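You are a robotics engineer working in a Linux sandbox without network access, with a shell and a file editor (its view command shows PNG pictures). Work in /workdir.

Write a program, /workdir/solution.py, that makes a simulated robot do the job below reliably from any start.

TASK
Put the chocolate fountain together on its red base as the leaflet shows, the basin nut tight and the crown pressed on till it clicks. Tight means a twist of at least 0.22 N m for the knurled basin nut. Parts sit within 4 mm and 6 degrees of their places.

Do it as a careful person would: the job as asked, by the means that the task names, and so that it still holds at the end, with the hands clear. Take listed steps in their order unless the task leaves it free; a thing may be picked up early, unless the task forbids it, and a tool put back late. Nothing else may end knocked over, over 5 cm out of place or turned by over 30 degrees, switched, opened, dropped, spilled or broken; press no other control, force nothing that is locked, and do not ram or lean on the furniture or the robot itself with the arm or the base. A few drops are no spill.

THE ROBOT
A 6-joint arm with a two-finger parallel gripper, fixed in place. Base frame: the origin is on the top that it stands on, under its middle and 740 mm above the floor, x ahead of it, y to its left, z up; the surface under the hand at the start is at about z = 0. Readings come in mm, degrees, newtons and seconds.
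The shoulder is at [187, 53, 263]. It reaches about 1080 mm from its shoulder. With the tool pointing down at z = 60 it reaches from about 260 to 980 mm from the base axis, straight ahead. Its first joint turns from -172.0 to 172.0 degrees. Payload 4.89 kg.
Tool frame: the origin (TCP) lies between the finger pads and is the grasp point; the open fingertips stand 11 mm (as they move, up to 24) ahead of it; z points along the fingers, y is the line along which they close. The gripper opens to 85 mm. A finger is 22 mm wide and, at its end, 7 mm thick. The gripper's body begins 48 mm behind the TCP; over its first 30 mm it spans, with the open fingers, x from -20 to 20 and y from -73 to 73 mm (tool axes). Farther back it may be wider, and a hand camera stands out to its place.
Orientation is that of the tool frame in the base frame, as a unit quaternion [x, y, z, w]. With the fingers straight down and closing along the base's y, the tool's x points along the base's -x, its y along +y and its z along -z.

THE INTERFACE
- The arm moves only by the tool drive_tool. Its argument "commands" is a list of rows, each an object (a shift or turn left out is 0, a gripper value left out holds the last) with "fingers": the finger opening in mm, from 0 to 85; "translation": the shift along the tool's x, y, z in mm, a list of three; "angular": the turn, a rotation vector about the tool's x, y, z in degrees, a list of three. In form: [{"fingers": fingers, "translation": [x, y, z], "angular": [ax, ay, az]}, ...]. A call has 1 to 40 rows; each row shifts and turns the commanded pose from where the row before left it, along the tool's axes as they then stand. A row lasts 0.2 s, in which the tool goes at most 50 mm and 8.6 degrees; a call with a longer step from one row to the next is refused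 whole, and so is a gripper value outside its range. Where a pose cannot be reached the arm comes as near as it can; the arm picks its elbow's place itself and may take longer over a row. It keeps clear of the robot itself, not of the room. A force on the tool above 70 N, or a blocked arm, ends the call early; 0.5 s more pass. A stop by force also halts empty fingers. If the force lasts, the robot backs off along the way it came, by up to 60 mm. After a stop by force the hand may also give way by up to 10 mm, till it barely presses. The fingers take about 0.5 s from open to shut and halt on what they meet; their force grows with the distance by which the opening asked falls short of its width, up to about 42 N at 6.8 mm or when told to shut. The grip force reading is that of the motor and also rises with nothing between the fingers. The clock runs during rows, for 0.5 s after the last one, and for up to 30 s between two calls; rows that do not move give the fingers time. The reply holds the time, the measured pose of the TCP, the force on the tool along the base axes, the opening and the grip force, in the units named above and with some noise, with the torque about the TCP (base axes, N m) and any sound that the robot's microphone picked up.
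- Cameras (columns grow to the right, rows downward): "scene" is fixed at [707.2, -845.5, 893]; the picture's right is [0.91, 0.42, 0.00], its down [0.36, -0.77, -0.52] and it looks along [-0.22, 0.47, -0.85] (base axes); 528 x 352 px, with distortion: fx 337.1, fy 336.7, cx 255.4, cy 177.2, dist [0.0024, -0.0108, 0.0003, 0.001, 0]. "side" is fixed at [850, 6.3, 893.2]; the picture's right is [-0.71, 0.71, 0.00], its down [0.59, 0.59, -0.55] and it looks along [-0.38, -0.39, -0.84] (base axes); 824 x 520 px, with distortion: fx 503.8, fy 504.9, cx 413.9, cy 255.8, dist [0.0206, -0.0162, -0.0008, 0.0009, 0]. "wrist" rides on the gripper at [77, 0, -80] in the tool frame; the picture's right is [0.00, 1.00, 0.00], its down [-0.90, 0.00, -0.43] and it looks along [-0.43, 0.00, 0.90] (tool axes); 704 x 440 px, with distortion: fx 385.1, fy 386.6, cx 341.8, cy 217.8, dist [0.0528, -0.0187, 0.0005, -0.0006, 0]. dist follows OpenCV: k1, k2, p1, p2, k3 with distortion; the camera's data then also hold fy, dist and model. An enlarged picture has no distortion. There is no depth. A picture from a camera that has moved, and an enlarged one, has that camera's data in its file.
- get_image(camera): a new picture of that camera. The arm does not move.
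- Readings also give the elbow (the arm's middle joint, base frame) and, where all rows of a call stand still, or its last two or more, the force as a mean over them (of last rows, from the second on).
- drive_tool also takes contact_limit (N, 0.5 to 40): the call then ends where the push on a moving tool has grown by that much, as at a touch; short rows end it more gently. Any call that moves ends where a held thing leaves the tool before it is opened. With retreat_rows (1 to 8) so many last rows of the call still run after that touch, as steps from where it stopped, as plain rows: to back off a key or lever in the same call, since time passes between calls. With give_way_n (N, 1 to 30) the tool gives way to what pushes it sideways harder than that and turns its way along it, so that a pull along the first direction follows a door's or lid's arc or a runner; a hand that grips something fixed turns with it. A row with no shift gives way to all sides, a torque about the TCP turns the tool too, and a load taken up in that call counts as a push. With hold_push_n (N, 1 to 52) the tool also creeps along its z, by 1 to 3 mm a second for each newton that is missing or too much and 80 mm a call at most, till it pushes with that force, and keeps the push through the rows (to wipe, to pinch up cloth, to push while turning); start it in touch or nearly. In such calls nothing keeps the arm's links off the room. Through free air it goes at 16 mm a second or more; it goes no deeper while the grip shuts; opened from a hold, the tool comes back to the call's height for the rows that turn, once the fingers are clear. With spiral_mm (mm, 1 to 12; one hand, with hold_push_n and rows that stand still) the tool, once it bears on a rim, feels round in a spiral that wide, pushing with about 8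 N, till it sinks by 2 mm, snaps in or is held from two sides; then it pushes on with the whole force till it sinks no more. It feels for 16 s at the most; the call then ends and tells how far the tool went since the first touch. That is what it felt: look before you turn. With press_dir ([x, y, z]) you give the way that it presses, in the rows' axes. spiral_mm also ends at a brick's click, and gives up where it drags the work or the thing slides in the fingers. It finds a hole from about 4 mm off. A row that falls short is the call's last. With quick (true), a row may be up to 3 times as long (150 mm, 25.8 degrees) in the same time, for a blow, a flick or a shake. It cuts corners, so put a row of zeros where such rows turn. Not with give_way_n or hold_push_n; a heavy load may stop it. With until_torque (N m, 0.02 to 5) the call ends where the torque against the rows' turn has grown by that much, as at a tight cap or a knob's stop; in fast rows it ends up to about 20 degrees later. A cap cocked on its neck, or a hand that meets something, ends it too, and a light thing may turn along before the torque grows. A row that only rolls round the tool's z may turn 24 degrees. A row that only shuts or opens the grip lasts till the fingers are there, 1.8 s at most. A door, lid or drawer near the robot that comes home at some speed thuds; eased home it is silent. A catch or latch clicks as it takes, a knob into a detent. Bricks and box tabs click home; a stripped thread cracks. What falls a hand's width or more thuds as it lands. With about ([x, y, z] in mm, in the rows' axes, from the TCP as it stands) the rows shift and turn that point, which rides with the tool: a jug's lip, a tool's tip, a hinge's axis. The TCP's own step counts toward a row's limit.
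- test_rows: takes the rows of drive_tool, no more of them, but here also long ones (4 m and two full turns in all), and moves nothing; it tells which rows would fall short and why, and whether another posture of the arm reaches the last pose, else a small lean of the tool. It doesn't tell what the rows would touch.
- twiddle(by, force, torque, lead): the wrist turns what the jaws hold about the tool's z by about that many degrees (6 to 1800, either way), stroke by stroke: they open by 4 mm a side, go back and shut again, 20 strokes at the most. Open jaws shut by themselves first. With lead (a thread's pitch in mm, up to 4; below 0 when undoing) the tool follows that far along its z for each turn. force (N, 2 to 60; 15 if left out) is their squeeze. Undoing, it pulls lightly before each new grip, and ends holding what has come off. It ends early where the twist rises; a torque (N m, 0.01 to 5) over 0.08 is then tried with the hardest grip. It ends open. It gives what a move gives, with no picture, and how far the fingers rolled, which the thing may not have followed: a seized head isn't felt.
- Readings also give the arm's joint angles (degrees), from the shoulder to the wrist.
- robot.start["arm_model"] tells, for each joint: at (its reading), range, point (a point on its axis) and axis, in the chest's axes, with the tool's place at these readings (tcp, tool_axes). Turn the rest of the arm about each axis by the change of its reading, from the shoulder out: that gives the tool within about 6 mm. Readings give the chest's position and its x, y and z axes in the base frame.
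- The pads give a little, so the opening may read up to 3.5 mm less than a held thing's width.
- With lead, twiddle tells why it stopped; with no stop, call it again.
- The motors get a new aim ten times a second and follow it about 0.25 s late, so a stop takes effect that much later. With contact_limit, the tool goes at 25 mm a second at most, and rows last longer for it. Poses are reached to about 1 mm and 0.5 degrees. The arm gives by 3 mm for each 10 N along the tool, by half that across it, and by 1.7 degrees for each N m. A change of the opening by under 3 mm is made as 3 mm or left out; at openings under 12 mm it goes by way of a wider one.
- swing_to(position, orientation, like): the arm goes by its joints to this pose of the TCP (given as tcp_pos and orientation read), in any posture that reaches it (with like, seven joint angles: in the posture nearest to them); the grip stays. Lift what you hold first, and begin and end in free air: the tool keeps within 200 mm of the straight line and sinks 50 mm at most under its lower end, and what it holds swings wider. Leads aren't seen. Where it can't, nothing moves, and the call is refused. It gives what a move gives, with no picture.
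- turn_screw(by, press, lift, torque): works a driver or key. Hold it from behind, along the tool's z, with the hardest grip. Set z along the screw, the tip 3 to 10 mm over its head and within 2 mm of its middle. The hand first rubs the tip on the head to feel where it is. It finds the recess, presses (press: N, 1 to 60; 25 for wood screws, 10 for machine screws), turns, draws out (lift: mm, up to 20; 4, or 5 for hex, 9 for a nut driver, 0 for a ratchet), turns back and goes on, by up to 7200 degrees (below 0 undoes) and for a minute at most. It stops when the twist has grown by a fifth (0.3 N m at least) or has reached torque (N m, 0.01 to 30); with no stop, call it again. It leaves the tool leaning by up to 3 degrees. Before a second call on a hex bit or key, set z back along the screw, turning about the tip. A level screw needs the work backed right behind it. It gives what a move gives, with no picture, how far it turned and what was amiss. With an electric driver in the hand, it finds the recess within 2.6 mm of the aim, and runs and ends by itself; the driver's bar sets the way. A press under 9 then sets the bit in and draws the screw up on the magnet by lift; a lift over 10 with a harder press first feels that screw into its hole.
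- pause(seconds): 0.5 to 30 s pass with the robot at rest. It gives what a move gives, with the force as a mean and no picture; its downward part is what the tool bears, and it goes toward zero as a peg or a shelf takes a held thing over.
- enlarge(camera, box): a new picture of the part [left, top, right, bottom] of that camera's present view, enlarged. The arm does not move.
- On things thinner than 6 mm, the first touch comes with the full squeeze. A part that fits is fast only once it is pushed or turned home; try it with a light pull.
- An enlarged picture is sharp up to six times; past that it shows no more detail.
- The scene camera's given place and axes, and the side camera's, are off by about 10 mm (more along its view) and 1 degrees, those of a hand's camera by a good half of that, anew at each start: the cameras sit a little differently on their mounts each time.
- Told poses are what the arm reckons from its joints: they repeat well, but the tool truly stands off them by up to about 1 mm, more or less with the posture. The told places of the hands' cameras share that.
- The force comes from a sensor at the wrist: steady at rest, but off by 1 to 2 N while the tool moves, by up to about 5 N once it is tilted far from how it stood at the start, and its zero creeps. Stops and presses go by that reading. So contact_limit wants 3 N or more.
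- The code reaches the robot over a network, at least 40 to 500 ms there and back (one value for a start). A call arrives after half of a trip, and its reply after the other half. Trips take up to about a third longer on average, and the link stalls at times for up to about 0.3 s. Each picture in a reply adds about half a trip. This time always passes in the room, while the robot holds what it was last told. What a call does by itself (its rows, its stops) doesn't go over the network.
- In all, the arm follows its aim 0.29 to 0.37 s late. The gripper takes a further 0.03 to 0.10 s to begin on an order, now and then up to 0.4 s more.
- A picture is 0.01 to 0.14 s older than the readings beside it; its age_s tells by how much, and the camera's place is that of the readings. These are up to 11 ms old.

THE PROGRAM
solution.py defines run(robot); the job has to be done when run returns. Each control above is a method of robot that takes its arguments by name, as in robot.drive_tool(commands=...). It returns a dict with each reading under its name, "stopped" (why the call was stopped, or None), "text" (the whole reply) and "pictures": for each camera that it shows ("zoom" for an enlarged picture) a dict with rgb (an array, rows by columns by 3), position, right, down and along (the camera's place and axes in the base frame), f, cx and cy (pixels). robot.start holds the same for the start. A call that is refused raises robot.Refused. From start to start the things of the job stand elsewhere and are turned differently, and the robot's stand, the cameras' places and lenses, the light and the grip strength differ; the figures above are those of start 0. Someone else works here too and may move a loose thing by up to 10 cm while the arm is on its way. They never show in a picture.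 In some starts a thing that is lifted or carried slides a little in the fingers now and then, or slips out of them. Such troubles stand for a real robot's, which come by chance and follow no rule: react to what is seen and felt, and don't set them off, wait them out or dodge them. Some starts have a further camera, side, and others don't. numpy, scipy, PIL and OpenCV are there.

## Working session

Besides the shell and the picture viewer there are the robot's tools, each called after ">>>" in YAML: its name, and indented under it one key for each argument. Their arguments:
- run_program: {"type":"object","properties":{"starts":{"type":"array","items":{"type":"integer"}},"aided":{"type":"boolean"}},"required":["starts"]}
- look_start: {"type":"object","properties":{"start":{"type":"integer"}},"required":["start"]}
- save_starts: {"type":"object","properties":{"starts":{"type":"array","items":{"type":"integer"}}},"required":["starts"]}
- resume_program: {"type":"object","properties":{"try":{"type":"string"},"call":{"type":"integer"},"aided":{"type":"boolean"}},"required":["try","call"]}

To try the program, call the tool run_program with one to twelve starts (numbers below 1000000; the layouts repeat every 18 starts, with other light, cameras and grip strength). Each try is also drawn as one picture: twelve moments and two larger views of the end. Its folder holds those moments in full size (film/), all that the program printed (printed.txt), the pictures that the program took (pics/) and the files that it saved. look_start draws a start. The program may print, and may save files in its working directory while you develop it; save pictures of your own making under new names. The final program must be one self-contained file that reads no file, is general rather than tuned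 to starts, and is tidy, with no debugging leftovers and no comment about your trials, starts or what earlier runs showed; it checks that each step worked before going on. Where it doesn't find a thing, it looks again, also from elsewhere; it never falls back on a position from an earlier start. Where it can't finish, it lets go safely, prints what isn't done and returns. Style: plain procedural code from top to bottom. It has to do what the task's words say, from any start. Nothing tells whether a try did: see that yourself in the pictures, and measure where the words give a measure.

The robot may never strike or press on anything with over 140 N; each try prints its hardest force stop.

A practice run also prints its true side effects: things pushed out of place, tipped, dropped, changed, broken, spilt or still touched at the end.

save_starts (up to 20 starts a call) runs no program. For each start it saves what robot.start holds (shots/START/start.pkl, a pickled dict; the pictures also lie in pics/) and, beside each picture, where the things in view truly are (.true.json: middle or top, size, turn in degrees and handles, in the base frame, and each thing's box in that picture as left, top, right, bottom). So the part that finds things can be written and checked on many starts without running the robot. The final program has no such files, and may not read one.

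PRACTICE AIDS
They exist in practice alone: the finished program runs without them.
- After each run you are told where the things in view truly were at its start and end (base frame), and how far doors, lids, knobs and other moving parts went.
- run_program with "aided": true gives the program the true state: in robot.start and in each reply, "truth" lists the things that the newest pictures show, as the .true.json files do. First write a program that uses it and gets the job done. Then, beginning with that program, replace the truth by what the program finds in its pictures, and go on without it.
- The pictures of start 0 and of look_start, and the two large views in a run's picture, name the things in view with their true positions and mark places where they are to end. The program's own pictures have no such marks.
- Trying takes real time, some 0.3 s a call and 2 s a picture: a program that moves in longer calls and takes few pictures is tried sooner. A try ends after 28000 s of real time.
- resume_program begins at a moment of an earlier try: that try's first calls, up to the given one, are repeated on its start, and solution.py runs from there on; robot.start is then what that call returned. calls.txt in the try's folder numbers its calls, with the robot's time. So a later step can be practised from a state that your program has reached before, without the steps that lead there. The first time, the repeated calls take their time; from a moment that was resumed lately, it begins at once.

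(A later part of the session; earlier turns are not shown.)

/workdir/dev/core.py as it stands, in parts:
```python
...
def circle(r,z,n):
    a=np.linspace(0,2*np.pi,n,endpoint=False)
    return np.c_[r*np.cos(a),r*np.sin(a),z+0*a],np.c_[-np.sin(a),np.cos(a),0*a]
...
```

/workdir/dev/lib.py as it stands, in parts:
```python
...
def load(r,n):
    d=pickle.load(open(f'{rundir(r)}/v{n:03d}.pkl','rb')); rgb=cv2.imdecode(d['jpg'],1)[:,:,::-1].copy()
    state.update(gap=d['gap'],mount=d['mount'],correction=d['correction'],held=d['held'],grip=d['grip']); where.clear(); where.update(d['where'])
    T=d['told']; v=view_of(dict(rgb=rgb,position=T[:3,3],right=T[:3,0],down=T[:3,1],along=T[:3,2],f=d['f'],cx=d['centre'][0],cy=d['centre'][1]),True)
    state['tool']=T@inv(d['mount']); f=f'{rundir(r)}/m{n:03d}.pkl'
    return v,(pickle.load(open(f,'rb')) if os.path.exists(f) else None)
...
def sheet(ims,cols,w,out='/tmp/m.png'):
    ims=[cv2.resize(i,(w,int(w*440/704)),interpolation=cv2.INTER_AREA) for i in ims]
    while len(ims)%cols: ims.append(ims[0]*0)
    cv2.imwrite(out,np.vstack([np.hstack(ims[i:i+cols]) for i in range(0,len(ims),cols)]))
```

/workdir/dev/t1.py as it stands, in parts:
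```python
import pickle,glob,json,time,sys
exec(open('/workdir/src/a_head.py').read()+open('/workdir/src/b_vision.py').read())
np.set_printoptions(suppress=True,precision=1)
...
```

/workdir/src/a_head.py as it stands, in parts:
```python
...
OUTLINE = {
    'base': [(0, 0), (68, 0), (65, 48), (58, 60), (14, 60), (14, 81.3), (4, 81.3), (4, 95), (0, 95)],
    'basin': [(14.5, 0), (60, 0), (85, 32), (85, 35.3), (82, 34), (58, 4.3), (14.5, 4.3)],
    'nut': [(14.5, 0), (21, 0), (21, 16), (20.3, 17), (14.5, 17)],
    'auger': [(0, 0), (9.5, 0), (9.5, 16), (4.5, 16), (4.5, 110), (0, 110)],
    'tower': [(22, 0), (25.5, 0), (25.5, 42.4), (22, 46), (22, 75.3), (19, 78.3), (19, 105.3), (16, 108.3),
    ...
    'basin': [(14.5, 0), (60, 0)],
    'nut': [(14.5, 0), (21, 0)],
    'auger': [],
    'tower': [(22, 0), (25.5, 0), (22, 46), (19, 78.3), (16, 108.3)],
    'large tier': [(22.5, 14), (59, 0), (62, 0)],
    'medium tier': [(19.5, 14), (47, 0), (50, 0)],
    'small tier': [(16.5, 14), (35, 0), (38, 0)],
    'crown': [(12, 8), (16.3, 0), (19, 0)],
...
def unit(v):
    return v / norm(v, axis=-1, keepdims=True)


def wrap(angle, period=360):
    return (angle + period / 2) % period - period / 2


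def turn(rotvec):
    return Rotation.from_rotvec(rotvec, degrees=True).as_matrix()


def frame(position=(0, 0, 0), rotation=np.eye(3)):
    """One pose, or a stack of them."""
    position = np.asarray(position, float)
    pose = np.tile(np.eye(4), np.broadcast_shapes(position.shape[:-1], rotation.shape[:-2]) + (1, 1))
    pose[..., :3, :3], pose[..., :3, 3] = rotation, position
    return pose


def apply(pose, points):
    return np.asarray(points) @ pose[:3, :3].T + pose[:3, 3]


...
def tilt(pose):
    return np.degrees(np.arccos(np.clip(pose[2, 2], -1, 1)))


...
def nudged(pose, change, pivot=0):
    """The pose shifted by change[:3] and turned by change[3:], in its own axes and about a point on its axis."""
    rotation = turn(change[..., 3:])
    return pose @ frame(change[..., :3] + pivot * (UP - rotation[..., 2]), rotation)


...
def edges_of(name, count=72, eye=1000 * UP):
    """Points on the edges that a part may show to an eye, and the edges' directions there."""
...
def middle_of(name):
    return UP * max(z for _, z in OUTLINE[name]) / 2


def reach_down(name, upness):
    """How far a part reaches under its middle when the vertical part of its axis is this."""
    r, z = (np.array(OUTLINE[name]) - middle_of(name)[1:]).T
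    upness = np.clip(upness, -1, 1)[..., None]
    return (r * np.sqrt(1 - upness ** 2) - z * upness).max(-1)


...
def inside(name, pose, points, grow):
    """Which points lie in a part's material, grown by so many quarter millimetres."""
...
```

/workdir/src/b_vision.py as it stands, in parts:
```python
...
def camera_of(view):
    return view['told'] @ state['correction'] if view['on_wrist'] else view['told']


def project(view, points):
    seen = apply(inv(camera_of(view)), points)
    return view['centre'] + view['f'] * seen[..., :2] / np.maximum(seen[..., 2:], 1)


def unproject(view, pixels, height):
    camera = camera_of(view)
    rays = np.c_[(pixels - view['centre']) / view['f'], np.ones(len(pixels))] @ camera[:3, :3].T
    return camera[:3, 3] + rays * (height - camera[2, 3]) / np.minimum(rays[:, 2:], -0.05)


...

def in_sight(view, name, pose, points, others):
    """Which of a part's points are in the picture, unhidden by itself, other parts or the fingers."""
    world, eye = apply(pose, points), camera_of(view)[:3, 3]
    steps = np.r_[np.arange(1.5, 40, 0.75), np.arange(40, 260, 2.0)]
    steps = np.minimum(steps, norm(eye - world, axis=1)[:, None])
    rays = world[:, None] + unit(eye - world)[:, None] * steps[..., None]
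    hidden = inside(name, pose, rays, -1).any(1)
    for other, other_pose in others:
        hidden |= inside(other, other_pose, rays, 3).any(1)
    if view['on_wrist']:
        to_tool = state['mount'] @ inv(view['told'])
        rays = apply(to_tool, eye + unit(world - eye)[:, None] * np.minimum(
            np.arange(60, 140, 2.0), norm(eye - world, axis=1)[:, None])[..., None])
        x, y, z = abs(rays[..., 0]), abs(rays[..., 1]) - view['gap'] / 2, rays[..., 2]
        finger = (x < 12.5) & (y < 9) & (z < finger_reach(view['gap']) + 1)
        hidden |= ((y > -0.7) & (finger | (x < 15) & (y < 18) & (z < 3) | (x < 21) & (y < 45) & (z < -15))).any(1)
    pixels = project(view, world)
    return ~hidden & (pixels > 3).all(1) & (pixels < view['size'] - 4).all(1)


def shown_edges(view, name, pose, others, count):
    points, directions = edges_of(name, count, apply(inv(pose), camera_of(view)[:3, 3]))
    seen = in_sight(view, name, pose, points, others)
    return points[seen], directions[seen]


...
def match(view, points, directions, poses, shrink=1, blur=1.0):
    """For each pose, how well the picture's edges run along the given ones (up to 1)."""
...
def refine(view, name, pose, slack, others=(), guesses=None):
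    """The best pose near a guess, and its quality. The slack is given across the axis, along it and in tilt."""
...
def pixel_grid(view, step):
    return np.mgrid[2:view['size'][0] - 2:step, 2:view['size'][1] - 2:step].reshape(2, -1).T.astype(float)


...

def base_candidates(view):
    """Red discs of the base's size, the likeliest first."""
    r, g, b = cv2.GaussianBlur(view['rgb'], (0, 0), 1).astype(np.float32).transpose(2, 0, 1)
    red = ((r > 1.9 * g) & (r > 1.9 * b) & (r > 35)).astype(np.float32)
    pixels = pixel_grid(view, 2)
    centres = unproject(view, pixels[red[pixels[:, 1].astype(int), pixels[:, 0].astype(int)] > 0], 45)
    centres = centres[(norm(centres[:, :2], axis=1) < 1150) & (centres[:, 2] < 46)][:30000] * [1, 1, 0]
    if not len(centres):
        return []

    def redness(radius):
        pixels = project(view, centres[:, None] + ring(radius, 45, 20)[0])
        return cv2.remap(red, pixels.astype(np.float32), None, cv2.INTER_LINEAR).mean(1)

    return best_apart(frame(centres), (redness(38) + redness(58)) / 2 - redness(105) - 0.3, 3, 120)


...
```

```bash
cd /workdir; python3 - <<'E'
p='src/b_vision.py'; s=open(p).read()
s=s.replace('''def base_candidates(view):''','''def fallen_candidates(view, name, floor):
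    """Where in a wide picture a part may be lying any way up on a floor, the likeliest first."""
    middle, eye = middle_of(name), camera_of(view)[:3, 3]
    size = norm(np.array(OUTLINE[name]) - middle[1:], axis=1).max()
    distance = eye[2] - floor - middle[2]
    shrink = max(1, round(size * view['f'] / distance / 20))
    rays = unit(unproject(view, pixel_grid(view, 2 * shrink + 1), floor) - eye)
    rays = rays[rays[:, 2] < -0.6]
    across = unit(np.cross(rays, [1, 0, 0]))
    sights, found = np.stack([across, np.cross(-rays, across), -rays], -1), []
    for slant in range(0, 181, 15):
        points, directions = edges_of(name, 12, middle + distance * turn([0, slant, 0])[:, 2])
        seen = ~hidden_by(name, np.eye(4), points, middle + distance * turn([0, slant, 0])[:, 2], -1)
        for roll in np.linspace(0, 360, 1 + int(36 * np.sin(np.radians(slant))), endpoint=False):
            axes = sights @ (turn([0, 0, roll]) @ turn([0, -slant, 0]))
            drop = floor + reach_down(name, axes[:, 2, 2]) - eye[2]
            poses = frame(eye + rays * (drop / rays[:, 2])[:, None] - axes @ middle, axes)
            scores = match(view, points[seen], directions[seen], poses, shrink, 1.3)
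            best = np.argsort(-scores)[:3]
            found += zip(scores[best], poses[best])
    found.sort(key=lambda result: -result[0])
    return found


def base_candidates(view):''')
a=s.index('def in_sight'); b=s.index("    if view['on_wrist']:\n        to_tool")
s=s[:a]+'''def hidden_by(name, pose, points, eye, grow):
    steps = np.minimum(np.r_[np.arange(1.5, 40, 0.75), np.arange(40, 260, 2.0)], norm(eye - points, axis=1)[:, None])
    return inside(name, pose, points[:, None] + unit(eye - points)[:, None] * steps[..., None], grow).any(1)


def in_sight(view, name, pose, points, others):
    """Which of a part's points are in the picture, unhidden by itself, other parts or the fingers."""
    world, eye = apply(pose, points), camera_of(view)[:3, 3]
    hidden = hidden_by(name, pose, world, eye, -1)
    for other, other_pose in others:
        hidden |= hidden_by(other, other_pose, world, eye, 3)
'''+s[b:]
open(p,'w').write(s)
E
cat > dev/t4.py <<'E'
exec(open('/workdir/dev/lib.py').read())
TR={'tower':[482,-754,27],'nut':[397,-585,25],'auger':[643,-437,11],'large tier':[456,-57,21],'medium tier':[529,-200,19],'small tier':[543,-73,19],'crown':[423,-216,15]}
for name,ns in (('tower',(53,56,59)),('nut',(53,56,59,62)),('auger',(62,64,67)),('large tier',(69,73)),('medium tier',(69,73)),('small tier',(69,73)),('crown',(69,))):
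  for n in ns:
    v,m=load(18,n); t=time.time(); F=fallen_candidates(v,name,3); t=time.time()-t
    e=[norm(apply(p,middle_of(name))-TR[name]) for s,p in F]; ok=[i for i,x in enumerate(e) if x<9]
    print(name,n,'t',round(t,1),'top',[(round(float(s),2),round(x),round(tilt(p))) for (s,p),x in list(zip(F,e))[:4]],'first ok',[(i,round(float(F[i][0]),2),round(tilt(F[i][1]))) for i in ok[:3]],flush=True)
E
timeout 560 python3 dev/t4.py
```

```text
tower 53 t 2.2 top [(0.45, 381, 124), (0.45, 386, 119), (0.43, 180, 134), (0.42, 185, 134)] first ok [(455, 0.2, 95)]
tower 56 t 0.7 top [(0.4, 180, 142), (0.39, 187, 141), (0.38, 185, 40), (0.37, 168, 22)] first ok []
tower 59 t 0.5 top [(0.38, 70, 143), (0.37, 123, 143), (0.35, 64, 143), (0.33, 72, 145)] first ok [(599, 0.11, 86), (742, 0.09, 88), (751, 0.09, 91)]
nut 53 t 7.8 top [(0.55, 308, 87), (0.55, 308, 96), (0.54, 310, 96), (0.53, 297, 96)] first ok [(147, 0.34, 44), (155, 0.34, 47), (162, 0.34, 62)]
nut 56 t 7.6 top [(0.46, 191, 80), (0.45, 188, 79), (0.43, 181, 78), (0.43, 182, 78)] first ok [(25, 0.39, 93), (71, 0.35, 92), (299, 0.3, 86)]
nut 59 t 2.3 top [(0.5, 196, 104), (0.49, 19, 65), (0.49, 189, 107), (0.49, 21, 53)] first ok [(746, 0.24, 104), (769, 0.23, 111), (793, 0.22, 91)]
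nut 62 t 7.3 top [(0.55, 366, 94), (0.54, 370, 116), (0.53, 4, 90), (0.53, 367, 116)] first ok [(2, 0.53, 90), (14, 0.51, 90), (236, 0.44, 89)]
auger 62 t 1.7 top [(0.41, 264, 152), (0.41, 266, 152), (0.38, 243, 139), (0.35, 263, 136)] first ok []
auger 64 t 1.0 top [(0.51, 243, 140), (0.48, 243, 140), (0.43, 154, 170), (0.42, 237, 141)] first ok []
auger 67 t 0.6 top [(0.38, 77, 134), (0.35, 81, 132), (0.34, 74, 135), (0.34, 152, 150)] first ok []
large tier 69 t 1.5 top [(0.64, 166, 62), (0.64, 149, 62), (0.63, 142, 63), (0.62, 2, 170)] first ok [(3, 0.62, 170), (6, 0.61, 177), (19, 0.57, 161)]
large tier 73 t 1.6 top [(0.7, 246, 69), (0.68, 2, 172), (0.68, 4, 163), (0.67, 2, 176)] first ok [(1, 0.68, 172), (2, 0.68, 163), (3, 0.67, 176)]
medium tier 69 t 3.0 top [(0.7, 4, 170), (0.7, 4, 169), (0.69, 7, 158), (0.69, 5, 163)] first ok [(0, 0.7, 170), (1, 0.7, 169), (2, 0.69, 158)]
medium tier 73 t 1.5 top [(0.73, 109, 68), (0.73, 108, 69), (0.69, 105, 69), (0.65, 3, 172)] first ok [(3, 0.65, 172), (4, 0.65, 171), (5, 0.64, 167)]
small tier 69 t 2.9 top [(0.74, 184, 3), (0.74, 184, 12), (0.73, 184, 20), (0.72, 184, 7)] first ok [(84, 0.59, 166), (88, 0.59, 171), (89, 0.59, 156)]
small tier 73 t 2.9 top [(0.68, 181, 6), (0.68, 181, 10), (0.68, 181, 6), (0.67, 180, 13)] first ok [(69, 0.59, 169), (81, 0.57, 160), (85, 0.57, 164)]
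crown 69 t 8.1 top [(0.8, 4, 16), (0.8, 2, 3), (0.79, 3, 12), (0.78, 2, 7)] first ok [(0, 0.8, 16), (1, 0.8, 3), (2, 0.79, 12)]
```

```bash
cd /workdir; cat > dev/t5.py <<'E'
exec(open('/workdir/dev/lib.py').read())
TR={'tower':([482,-754,27],96),'nut':([397,-585,25],90),'auger':([643,-437,11],90),'large tier':([456,-57,21],180),'medium tier':([529,-200,19],180),'small tier':([543,-73,19],180)}
ims=[];P={}
for name,ns in (('tower',(54,57,60)),('nut',(55,58,61)),('auger',(63,65,68)),('large tier',(74,)),('medium tier',(75,)),('small tier',(76,))):
  c,tl=TR[name]
  for n in ns:
    v,m=load(18,n)
    G=[frame(c,turn([0,0,a])@turn([0,tl,0])@turn([0,0,s]))@frame(-middle_of(name)) for a in (range(0,360,5) if tl<170 else [0]) for s in (range(0,360,60) if name=='auger' else [0])]
    sc=[match(v,*shown_edges(v,name,g,[],24),g[None],2,2)[0] for g in G]
    R=[refine(v,name,G[i],(4,4,5)) for i in np.argsort(sc)[::-1][:4]]; T,q=max(R,key=lambda r:r[1]); P.setdefault(name,T)
    print(name,n,round(q,2),apply(T,middle_of(name))-c,T[:3,2],[round(r[1],2) for r in R],flush=True)
    im=v['rgb'][:,:,::-1].copy()
    for u in project(v,apply(T,shown_edges(v,name,T,[],72)[0])): cv2.circle(im,(int(u[0]*16),int(u[1]*16)),20,(0,255,0),-1,cv2.LINE_AA,4)
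    ims.append(im)
sheet(ims,3,620); pickle.dump(P,open('/tmp/P18.pkl','wb'))
E
timeout 560 python3 dev/t5.py
```

```text
tower 54 0.81 [-1.39  0.21 -0.68] [-0.96 -0.28 -0.1 ] [np.float64(0.81), np.float64(0.81), np.float64(0.74), np.float64(0.81)]
tower 57 0.82 [-0.96  0.01 -0.02] [-0.96 -0.28 -0.1 ] [np.float64(0.82), np.float64(0.82), np.float64(0.81), np.float64(0.82)]
tower 60 0.86 [-0.89 -0.06 -0.24] [-0.96 -0.28 -0.09] [np.float64(0.86), np.float64(0.86), np.float64(0.85), np.float64(0.54)]
nut 55 0.91 [-2.09  2.8  -3.54] [-0.92 -0.39  0.  ] [np.float64(0.91), np.float64(0.9), np.float64(0.91), np.float64(0.91)]
nut 58 0.73 [-1.3   2.38 -4.88] [-0.92 -0.39  0.02] [np.float64(0.73), np.float64(0.71), np.float64(0.72), np.float64(0.73)]
nut 61 0.88 [-0.42  1.95 -0.6 ] [-0.92 -0.39  0.  ] [np.float64(0.56), np.float64(0.45), np.float64(0.88), np.float64(0.44)]
auger 63 0.86 [-0.48  0.16 -0.08] [-0.19 -0.98 -0.01] [np.float64(0.86), np.float64(0.85), np.float64(0.86), np.float64(0.84)]
auger 65 0.89 [-0.7  -0.05  0.51] [-0.19 -0.98 -0.01] [np.float64(0.89), np.float64(0.88), np.float64(0.75), np.float64(0.77)]
auger 68 0.88 [-0.71 -0.05  0.44] [-0.19 -0.98 -0.01] [np.float64(0.88), np.float64(0.87), np.float64(0.88), np.float64(0.8)]
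large tier 74 0.77 [ 0.22 -0.15  0.68] [ 0.09 -0.01 -1.  ] [np.float64(0.77)]
medium tier 75 0.75 [-0.18  0.3   0.55] [ 0. -0. -1.] [np.float64(0.75)]
small tier 76 0.67 [0.58 0.08 0.52] [ 0.  0. -1.] [np.float64(0.67)]
```

View /tmp/m.png

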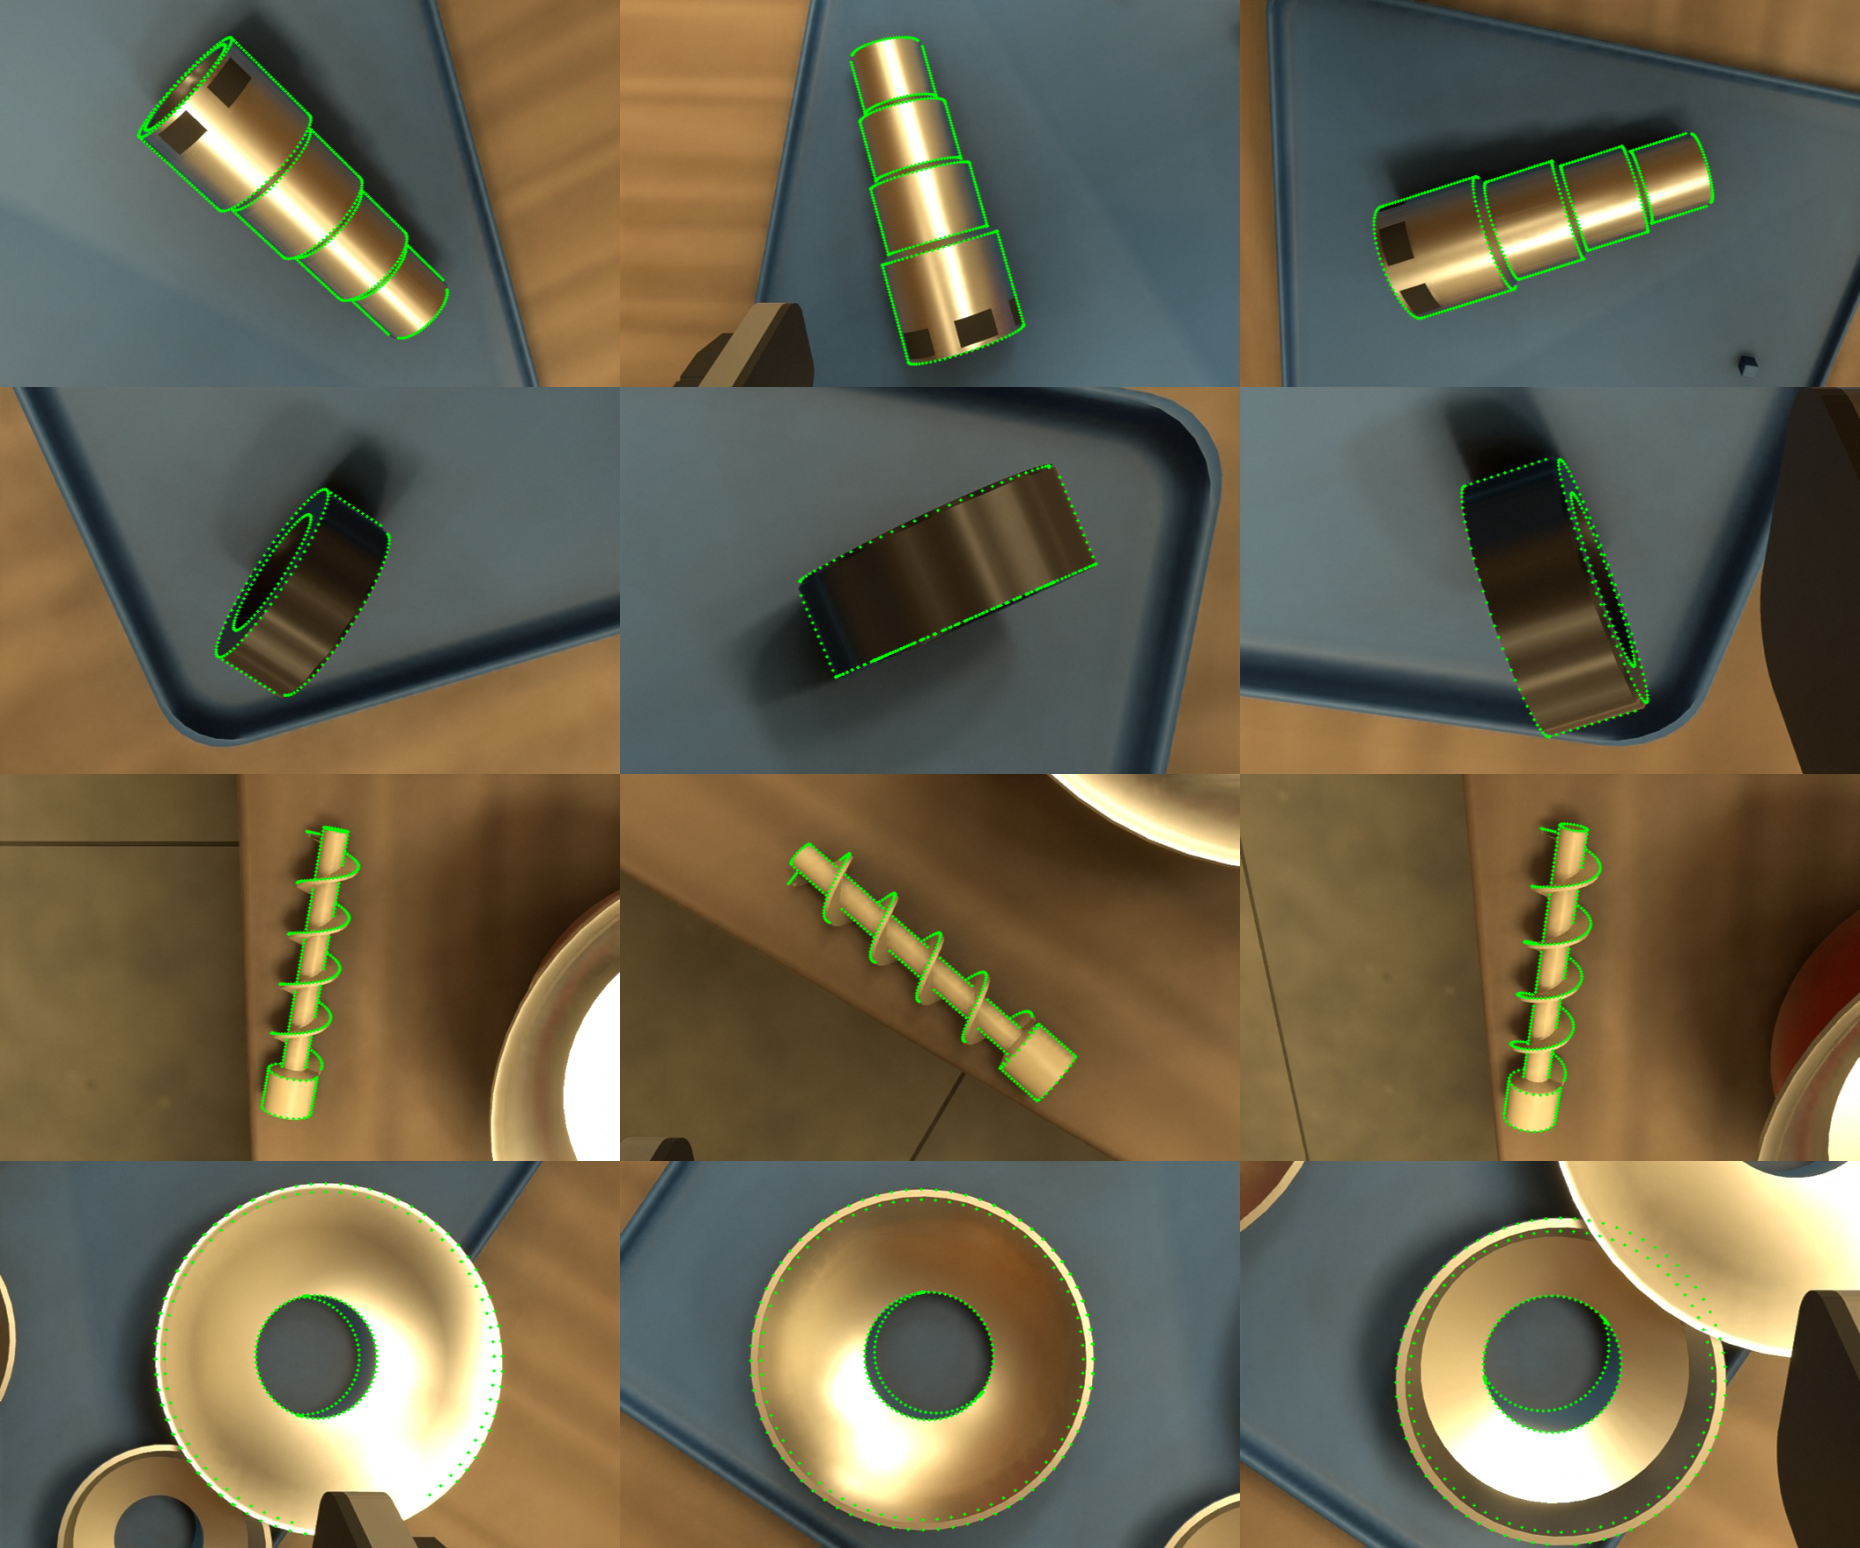

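```bash
cd /workdir; cat > dev/t6.py <<'E'
exec(open('/workdir/dev/lib.py').read())
P=pickle.load(open('/tmp/P18.pkl','rb'))
for name,ns in (('tower',(53,56,59)),('nut',(53,56,59,62)),('auger',(62,64,67)),('small tier',(69,73))):
  for n in ns:
    v,m=load(18,n); T=P[name]; p,d=shown_edges(v,name,T,[],36)
    e=unit(apply(inv(T),camera_of(v)[:3,3])-p); w=norm(np.cross(d,e),axis=1); k=w>.75
    print(name,n,len(p),k.sum(),[[round(float(match(v,p[kk],d[kk],T[None],s,b)[0]),2) for s,b in ((1,1),(1,2),(2,1),(2,1.5),(3,1.3))] for kk in (w>-1,k)], 'refine q',round(refine(v,name,T,(3,3,3))[1],2))
E
timeout 560 python3 dev/t6.py
```

```text
tower 53 280 184 [[0.47, 0.31, 0.34, 0.27, 0.22], [0.52, 0.35, 0.38, 0.31, 0.26]] refine q 0.82
tower 56 237 158 [[0.35, 0.25, 0.32, 0.26, 0.21], [0.44, 0.32, 0.41, 0.35, 0.32]] refine q 0.69
tower 59 242 158 [[0.42, 0.31, 0.38, 0.31, 0.26], [0.54, 0.42, 0.55, 0.47, 0.42]] refine q 0.87
nut 53 101 56 [[0.46, 0.3, 0.39, 0.31, 0.32], [0.53, 0.35, 0.47, 0.38, 0.39]] refine q 0.8
nut 56 102 53 [[0.35, 0.26, 0.34, 0.25, 0.25], [0.41, 0.3, 0.33, 0.25, 0.26]] refine q 0.82
nut 59 102 52 [[0.36, 0.34, 0.47, 0.4, 0.4], [0.42, 0.41, 0.51, 0.44, 0.44]] refine q 0.74
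nut 62 98 62 [[0.4, 0.37, 0.51, 0.44, 0.44], [0.4, 0.37, 0.49, 0.42, 0.41]] refine q 0.9
auger 62 170 115 [[0.47, 0.3, 0.29, 0.2, 0.14], [0.59, 0.39, 0.38, 0.26, 0.21]] refine q 0.89
auger 64 162 101 [[0.54, 0.37, 0.37, 0.26, 0.19], [0.65, 0.47, 0.47, 0.36, 0.29]] refine q 0.92
auger 67 175 120 [[0.5, 0.36, 0.35, 0.27, 0.2], [0.63, 0.45, 0.46, 0.35, 0.27]] refine q 0.8
small tier 69 129 125 [[0.72, 0.59, 0.64, 0.55, 0.48], [0.72, 0.59, 0.64, 0.55, 0.49]] refine q 0.9
small tier 73 130 126 [[0.67, 0.57, 0.67, 0.59, 0.55], [0.67, 0.56, 0.67, 0.59, 0.55]] refine q 0.85
```

```bash
cd /workdir; cat > dev/t7.py <<'E'
exec(open('/workdir/dev/lib.py').read())
def edge_distances(view):
    if 'distances' not in view:
        gx, gy = cv2.Scharr(view['image'], -1, 1, 0) / 16, cv2.Scharr(view['image'], -1, 0, 1) / 16
        edges = cv2.Canny((200 * gx).astype(np.int16), (200 * gy).astype(np.int16), TH[0], TH[1], L2gradient=True) > 0
        angle = np.degrees(np.arctan2(2 * (gx * gy).sum(2), (gx * gx - gy * gy).sum(2))) / 2 + 90
        view['edges']=edges
        view['distances'] = np.array([cv2.distanceTransform((~(edges & (abs(wrap(angle - a, 180)) < 17))).astype(np.uint8), cv2.DIST_L2, 3) for a in range(0, 180, 15)])
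    return view['distances']
def nearness(view, points, directions, poses, tolerance):
    D=edge_distances(view); key=('near',tolerance)
    if key not in view:
        F=np.exp(-0.5*(D/tolerance)**2); F[:,[0,-1]]=0; F[:,:,[0,-1]]=0; view[key]=F
    F=view[key]; scores=[]
    points, directions = points.T.astype(np.float32), directions.T.astype(np.float32)
    cx, cy = (view['centre']+.5).tolist(); f=float(view['f']); H,W=F.shape[1:]
    for first in range(0, len(poses), 2000):
        seen = (inv(camera_of(view)) @ poses[first:first + 2000]).astype(np.float32)
        p, d = seen[:, :3, :3] @ points + seen[:, :3, 3:], seen[:, :3, :3] @ directions
        x, y = p[:, 0] / np.maximum(p[:, 2], 1), p[:, 1] / np.maximum(p[:, 2], 1)
        dx, dy = d[:, 0] - x * d[:, 2], d[:, 1] - y * d[:, 2]
        ch=(np.arctan2(dy,dx)*np.float32(12/np.pi)+12.5).astype(np.int32)%12
        scores.append(F.ravel()[(ch*H+np.clip(cy+f*y,0,H-1).astype(np.int32))*W+np.clip(cx+f*x,0,W-1).astype(np.int32)].mean(1))
    return np.concatenate(scores)
def sparse_edges(name,eye,count):
    points, directions = edges_of(name, 72, eye)
    sight=unit(eye-middle_of(name))
    keep = ~hidden_by(name, np.eye(4), points, eye, -1) & (norm(np.cross(directions,sight),axis=1)>.4)
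    points,directions=points[keep],directions[keep]
    flat=points-np.outer(points@sight,sight); chosen=[0]; gap=np.full(len(flat),1e9)
    for _ in range(count-1):
        gap=np.minimum(gap,norm(flat-flat[chosen[-1]],axis=1)); chosen.append(gap.argmax())
    return points[chosen],directions[chosen]
def fallen_candidates(view, name, floor):
    middle, eye = middle_of(name), camera_of(view)[:3, 3]
    size = norm(np.array(OUTLINE[name]) - middle[1:], axis=1).max()
    distance = eye[2] - floor - middle[2]
    tol = max(2, round(size * view['f'] / distance / DIV))
    rays = unit(unproject(view, pixel_grid(view, int(1.5*tol)), floor) - eye)
    rays = rays[rays[:, 2] < -0.6]
    across = unit(np.cross(rays, [1, 0, 0]))
    sights, found = np.stack([across, np.cross(-rays, across), -rays], -1), []
    rng=np.random.default_rng(1)
    for slant in range(0, 181, 15):
        for spin in (range(0,360,90) if name=='auger' else [0]):
            tilted=turn([0,-slant,0])@turn([0,0,spin]); e=middle+distance*tilted[2]
            edges=sparse_edges(name,e,32); here=[]
            for roll in np.linspace(0, 360, 1 + int(44 * np.sin(np.radians(slant))), endpoint=False):
                axes = sights @ (turn([0, 0, roll]) @ tilted)
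                drop = floor + reach_down(name, axes[:, 2, 2]) - eye[2]
                poses = frame(eye + rays * (drop / rays[:, 2])[:, None] - axes @ middle, axes)
                scores = nearness(view, *edges, poses, tol)
                best = np.argsort(-scores)[:5]
                here += zip(scores[best], poses[best])
            here.sort(key=lambda r:-r[0]); edges=sparse_edges(name,e,90)
            poses=np.array([p for s,p in here[:12]])
            for scale,t in ((1,tol/2),(.5,1.2),(.25,1.2)):
                tries=nudged(poses[:,None],rng.uniform(-scale,scale,(len(poses),300,6))*[size/12,size/12,size/12,7,7,45*(name=='auger')],middle[2])
                sc=nearness(view,*edges,tries.reshape(-1,4,4),t).reshape(len(poses),-1)
                poses=tries[np.arange(len(poses)),sc.argmax(1)]
            found+=zip(sc.max(1),poses)
    found.sort(key=lambda result: -result[0])
    return found
TH=(25,50); DIV=14
TR={'tower':[482,-754,27],'nut':[397,-585,25],'auger':[643,-437,11],'large tier':[456,-57,21],'medium tier':[529,-200,19],'small tier':[543,-73,19],'crown':[423,-216,15]}
ims=[]
for name,ns in (('tower',(53,56,59)),('nut',(53,56,59,62)),('auger',(62,64,67)),('large tier',(69,73)),('medium tier',(69,73)),('small tier',(69,73)),('crown',(69,))):
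  for n in ns:
    v,m=load(18,n); t=time.time(); F=fallen_candidates(v,name,3); t=time.time()-t
    e=[norm(apply(p,middle_of(name))-TR[name]) for s,p in F]; ok=[i for i,x in enumerate(e) if x<9]
    print(name,n,'t',round(t,1),'top',[(round(float(s),2),round(x),round(tilt(p))) for (s,p),x in list(zip(F,e))[:3]],'first ok',[(i,round(float(F[i][0]),2),round(tilt(F[i][1]))) for i in ok[:2]],'best bad',[round(float(F[i][0]),2) for i,x in enumerate(e) if x>25][:1],flush=True)
    if n in (53,62,73,56) : ims.append(np.dstack([v['edges']*255]*3).astype(np.uint8))
sheet([ims[0],ims[1],ims[4],ims[-1]],2,704)
E
timeout 560 python3 dev/t7.py
```

```text
Traceback (most recent call last):
  File "/workdir/dev/t7.py", line 69, in <module>
    v,m=load(18,n); t=time.time(); F=fallen_candidates(v,name,3); t=time.time()-t
                                     ~~~~~~~~~~~~~~~~~^^^^^^^^^^
  File "/workdir/dev/t7.py", line 58, in fallen_candidates
    tries=nudged(poses[:,None],rng.uniform(-scale,scale,(len(poses),300,6))*[size/12,size/12,size/12,7,7,45*(name=='auger')],middle[2])
  File "<string>", line 120, in nudged
  File "<string>", line 83, in turn
  File "scipy/spatial/transform/_rotation.pyx", line 1280, in scipy.spatial.transform._rotation.Rotation.from_rotvec
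ValueError: Expected `rot_vec` to have shape (3,) or (N, 3), got (5, 300, 3)
```

View /tmp/m.png

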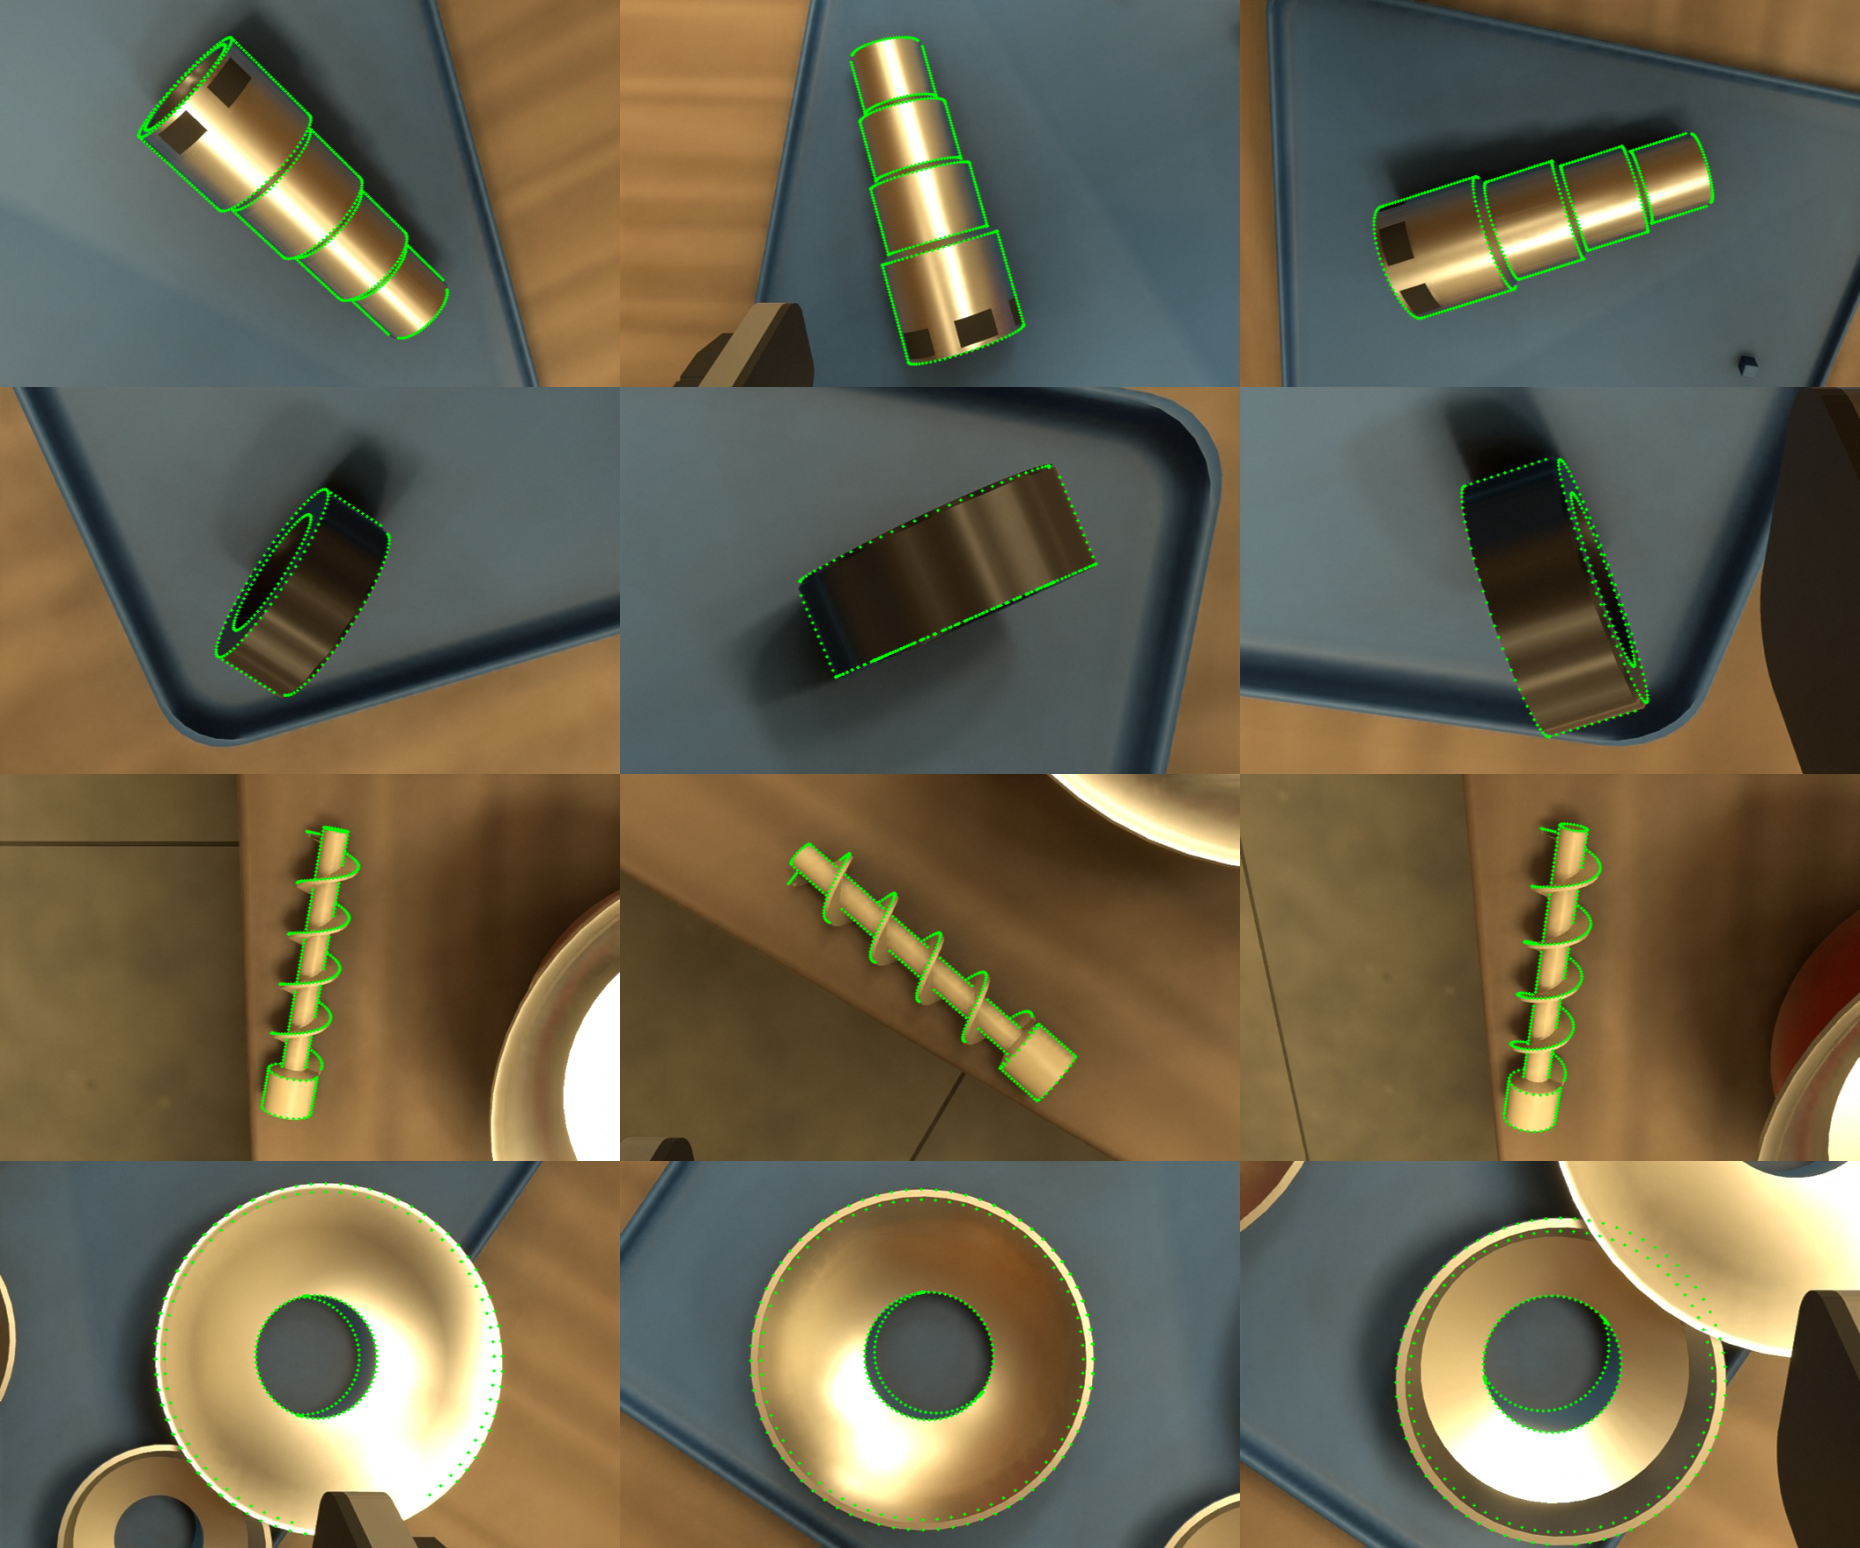

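```bash
cd /workdir; sed -i 's/(len(poses),300,6))/(400,6))/' dev/t7.py; sed -i "s/(22.5, 14), (59, 0), (62, 0)\],/(22.5, 14), (59.8, 0), (62, 0)],/; s/(19.5, 14), (47, 0), (50, 0)\],/(19.5, 14), (47.8, 0), (50, 0)],/; s/(16.5, 14), (35, 0), (38, 0)\],/(16.5, 14), (35.7, 0), (38, 0)],/; s/'nut': \[(14.5, 0), (21, 0)\],/'nut': [(14.5, 0), (20.7, 0)],/" src/a_head.py; timeout 560 python3 dev/t7.py
```

```text
tower 53 t 1.5 top [(0.66, 1, 96), (0.66, 4, 95), (0.63, 7, 95)] first ok [(0, 0.66, 96), (1, 0.66, 95)] best bad [0.45]
tower 56 t 1.1 top [(0.6, 2, 96), (0.6, 2, 95), (0.6, 1, 97)] first ok [(0, 0.6, 96), (1, 0.6, 95)] best bad [0.48]
tower 59 t 0.8 top [(0.7, 1, 95), (0.69, 1, 97), (0.67, 2, 95)] first ok [(0, 0.7, 95), (1, 0.69, 97)] best bad [0.38]
nut 53 t 9.0 top [(0.88, 310, 92), (0.88, 311, 85), (0.88, 312, 95)] first ok [(6, 0.79, 91), (7, 0.79, 90)] best bad [0.88]
nut 56 t 9.0 top [(0.83, 1, 87), (0.82, 2, 94), (0.82, 2, 92)] first ok [(0, 0.83, 87), (1, 0.82, 94)] best bad [0.78]
nut 59 t 8.5 top [(0.79, 108, 91), (0.78, 4, 91), (0.78, 189, 108)] first ok [(1, 0.78, 91), (3, 0.77, 89)] best bad [0.79]
nut 62 t 9.2 top [(0.88, 367, 84), (0.88, 368, 94), (0.88, 370, 93)] first ok [(6, 0.85, 90), (7, 0.85, 90)] best bad [0.88]
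auger 62 t 10.5 top [(0.94, 435, 130), (0.93, 437, 129), (0.91, 434, 131)] first ok [(10, 0.76, 92), (11, 0.75, 95)] best bad [0.94]
auger 64 t 5.7 top [(0.86, 168, 155), (0.86, 169, 156), (0.85, 169, 152)] first ok [(13, 0.81, 88), (14, 0.8, 87)] best bad [0.86]
auger 67 t 4.3 top [(0.88, 182, 140), (0.88, 176, 138), (0.87, 183, 137)] first ok [(20, 0.74, 93), (21, 0.72, 91)] best bad [0.88]
large tier 69 t 2.4 top [(0.87, 187, 102), (0.87, 191, 102), (0.83, 108, 107)] first ok [(6, 0.81, 175), (7, 0.8, 175)] best bad [0.87]
large tier 73 t 1.9 top [(0.8, 1, 174), (0.78, 3, 173), (0.78, 1, 174)] first ok [(0, 0.8, 174), (1, 0.78, 173)] best bad [0.77]
medium tier 69 t 5.0 top [(0.91, 4, 174), (0.9, 4, 179), (0.9, 3, 174)] first ok [(0, 0.91, 174), (1, 0.9, 179)] best bad [0.85]
medium tier 73 t 2.5 top [(0.91, 1, 176), (0.9, 1, 177), (0.89, 1, 176)] first ok [(0, 0.91, 176), (1, 0.9, 177)] best bad [0.82]
small tier 69 t 8.7 top [(0.91, 134, 101), (0.9, 129, 101), (0.88, 365, 44)] first ok [(31, 0.8, 179), (32, 0.8, 176)] best bad [0.91]
small tier 73 t 5.0 top [(0.82, 118, 105), (0.81, 1, 178), (0.81, 255, 103)] first ok [(1, 0.81, 178), (4, 0.8, 177)] best bad [0.82]
crown 69 t 9.1 top [(0.88, 4, 3), (0.88, 5, 3), (0.87, 4, 9)] first ok [(0, 0.88, 3), (1, 0.88, 3)] best bad [0.86]
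```

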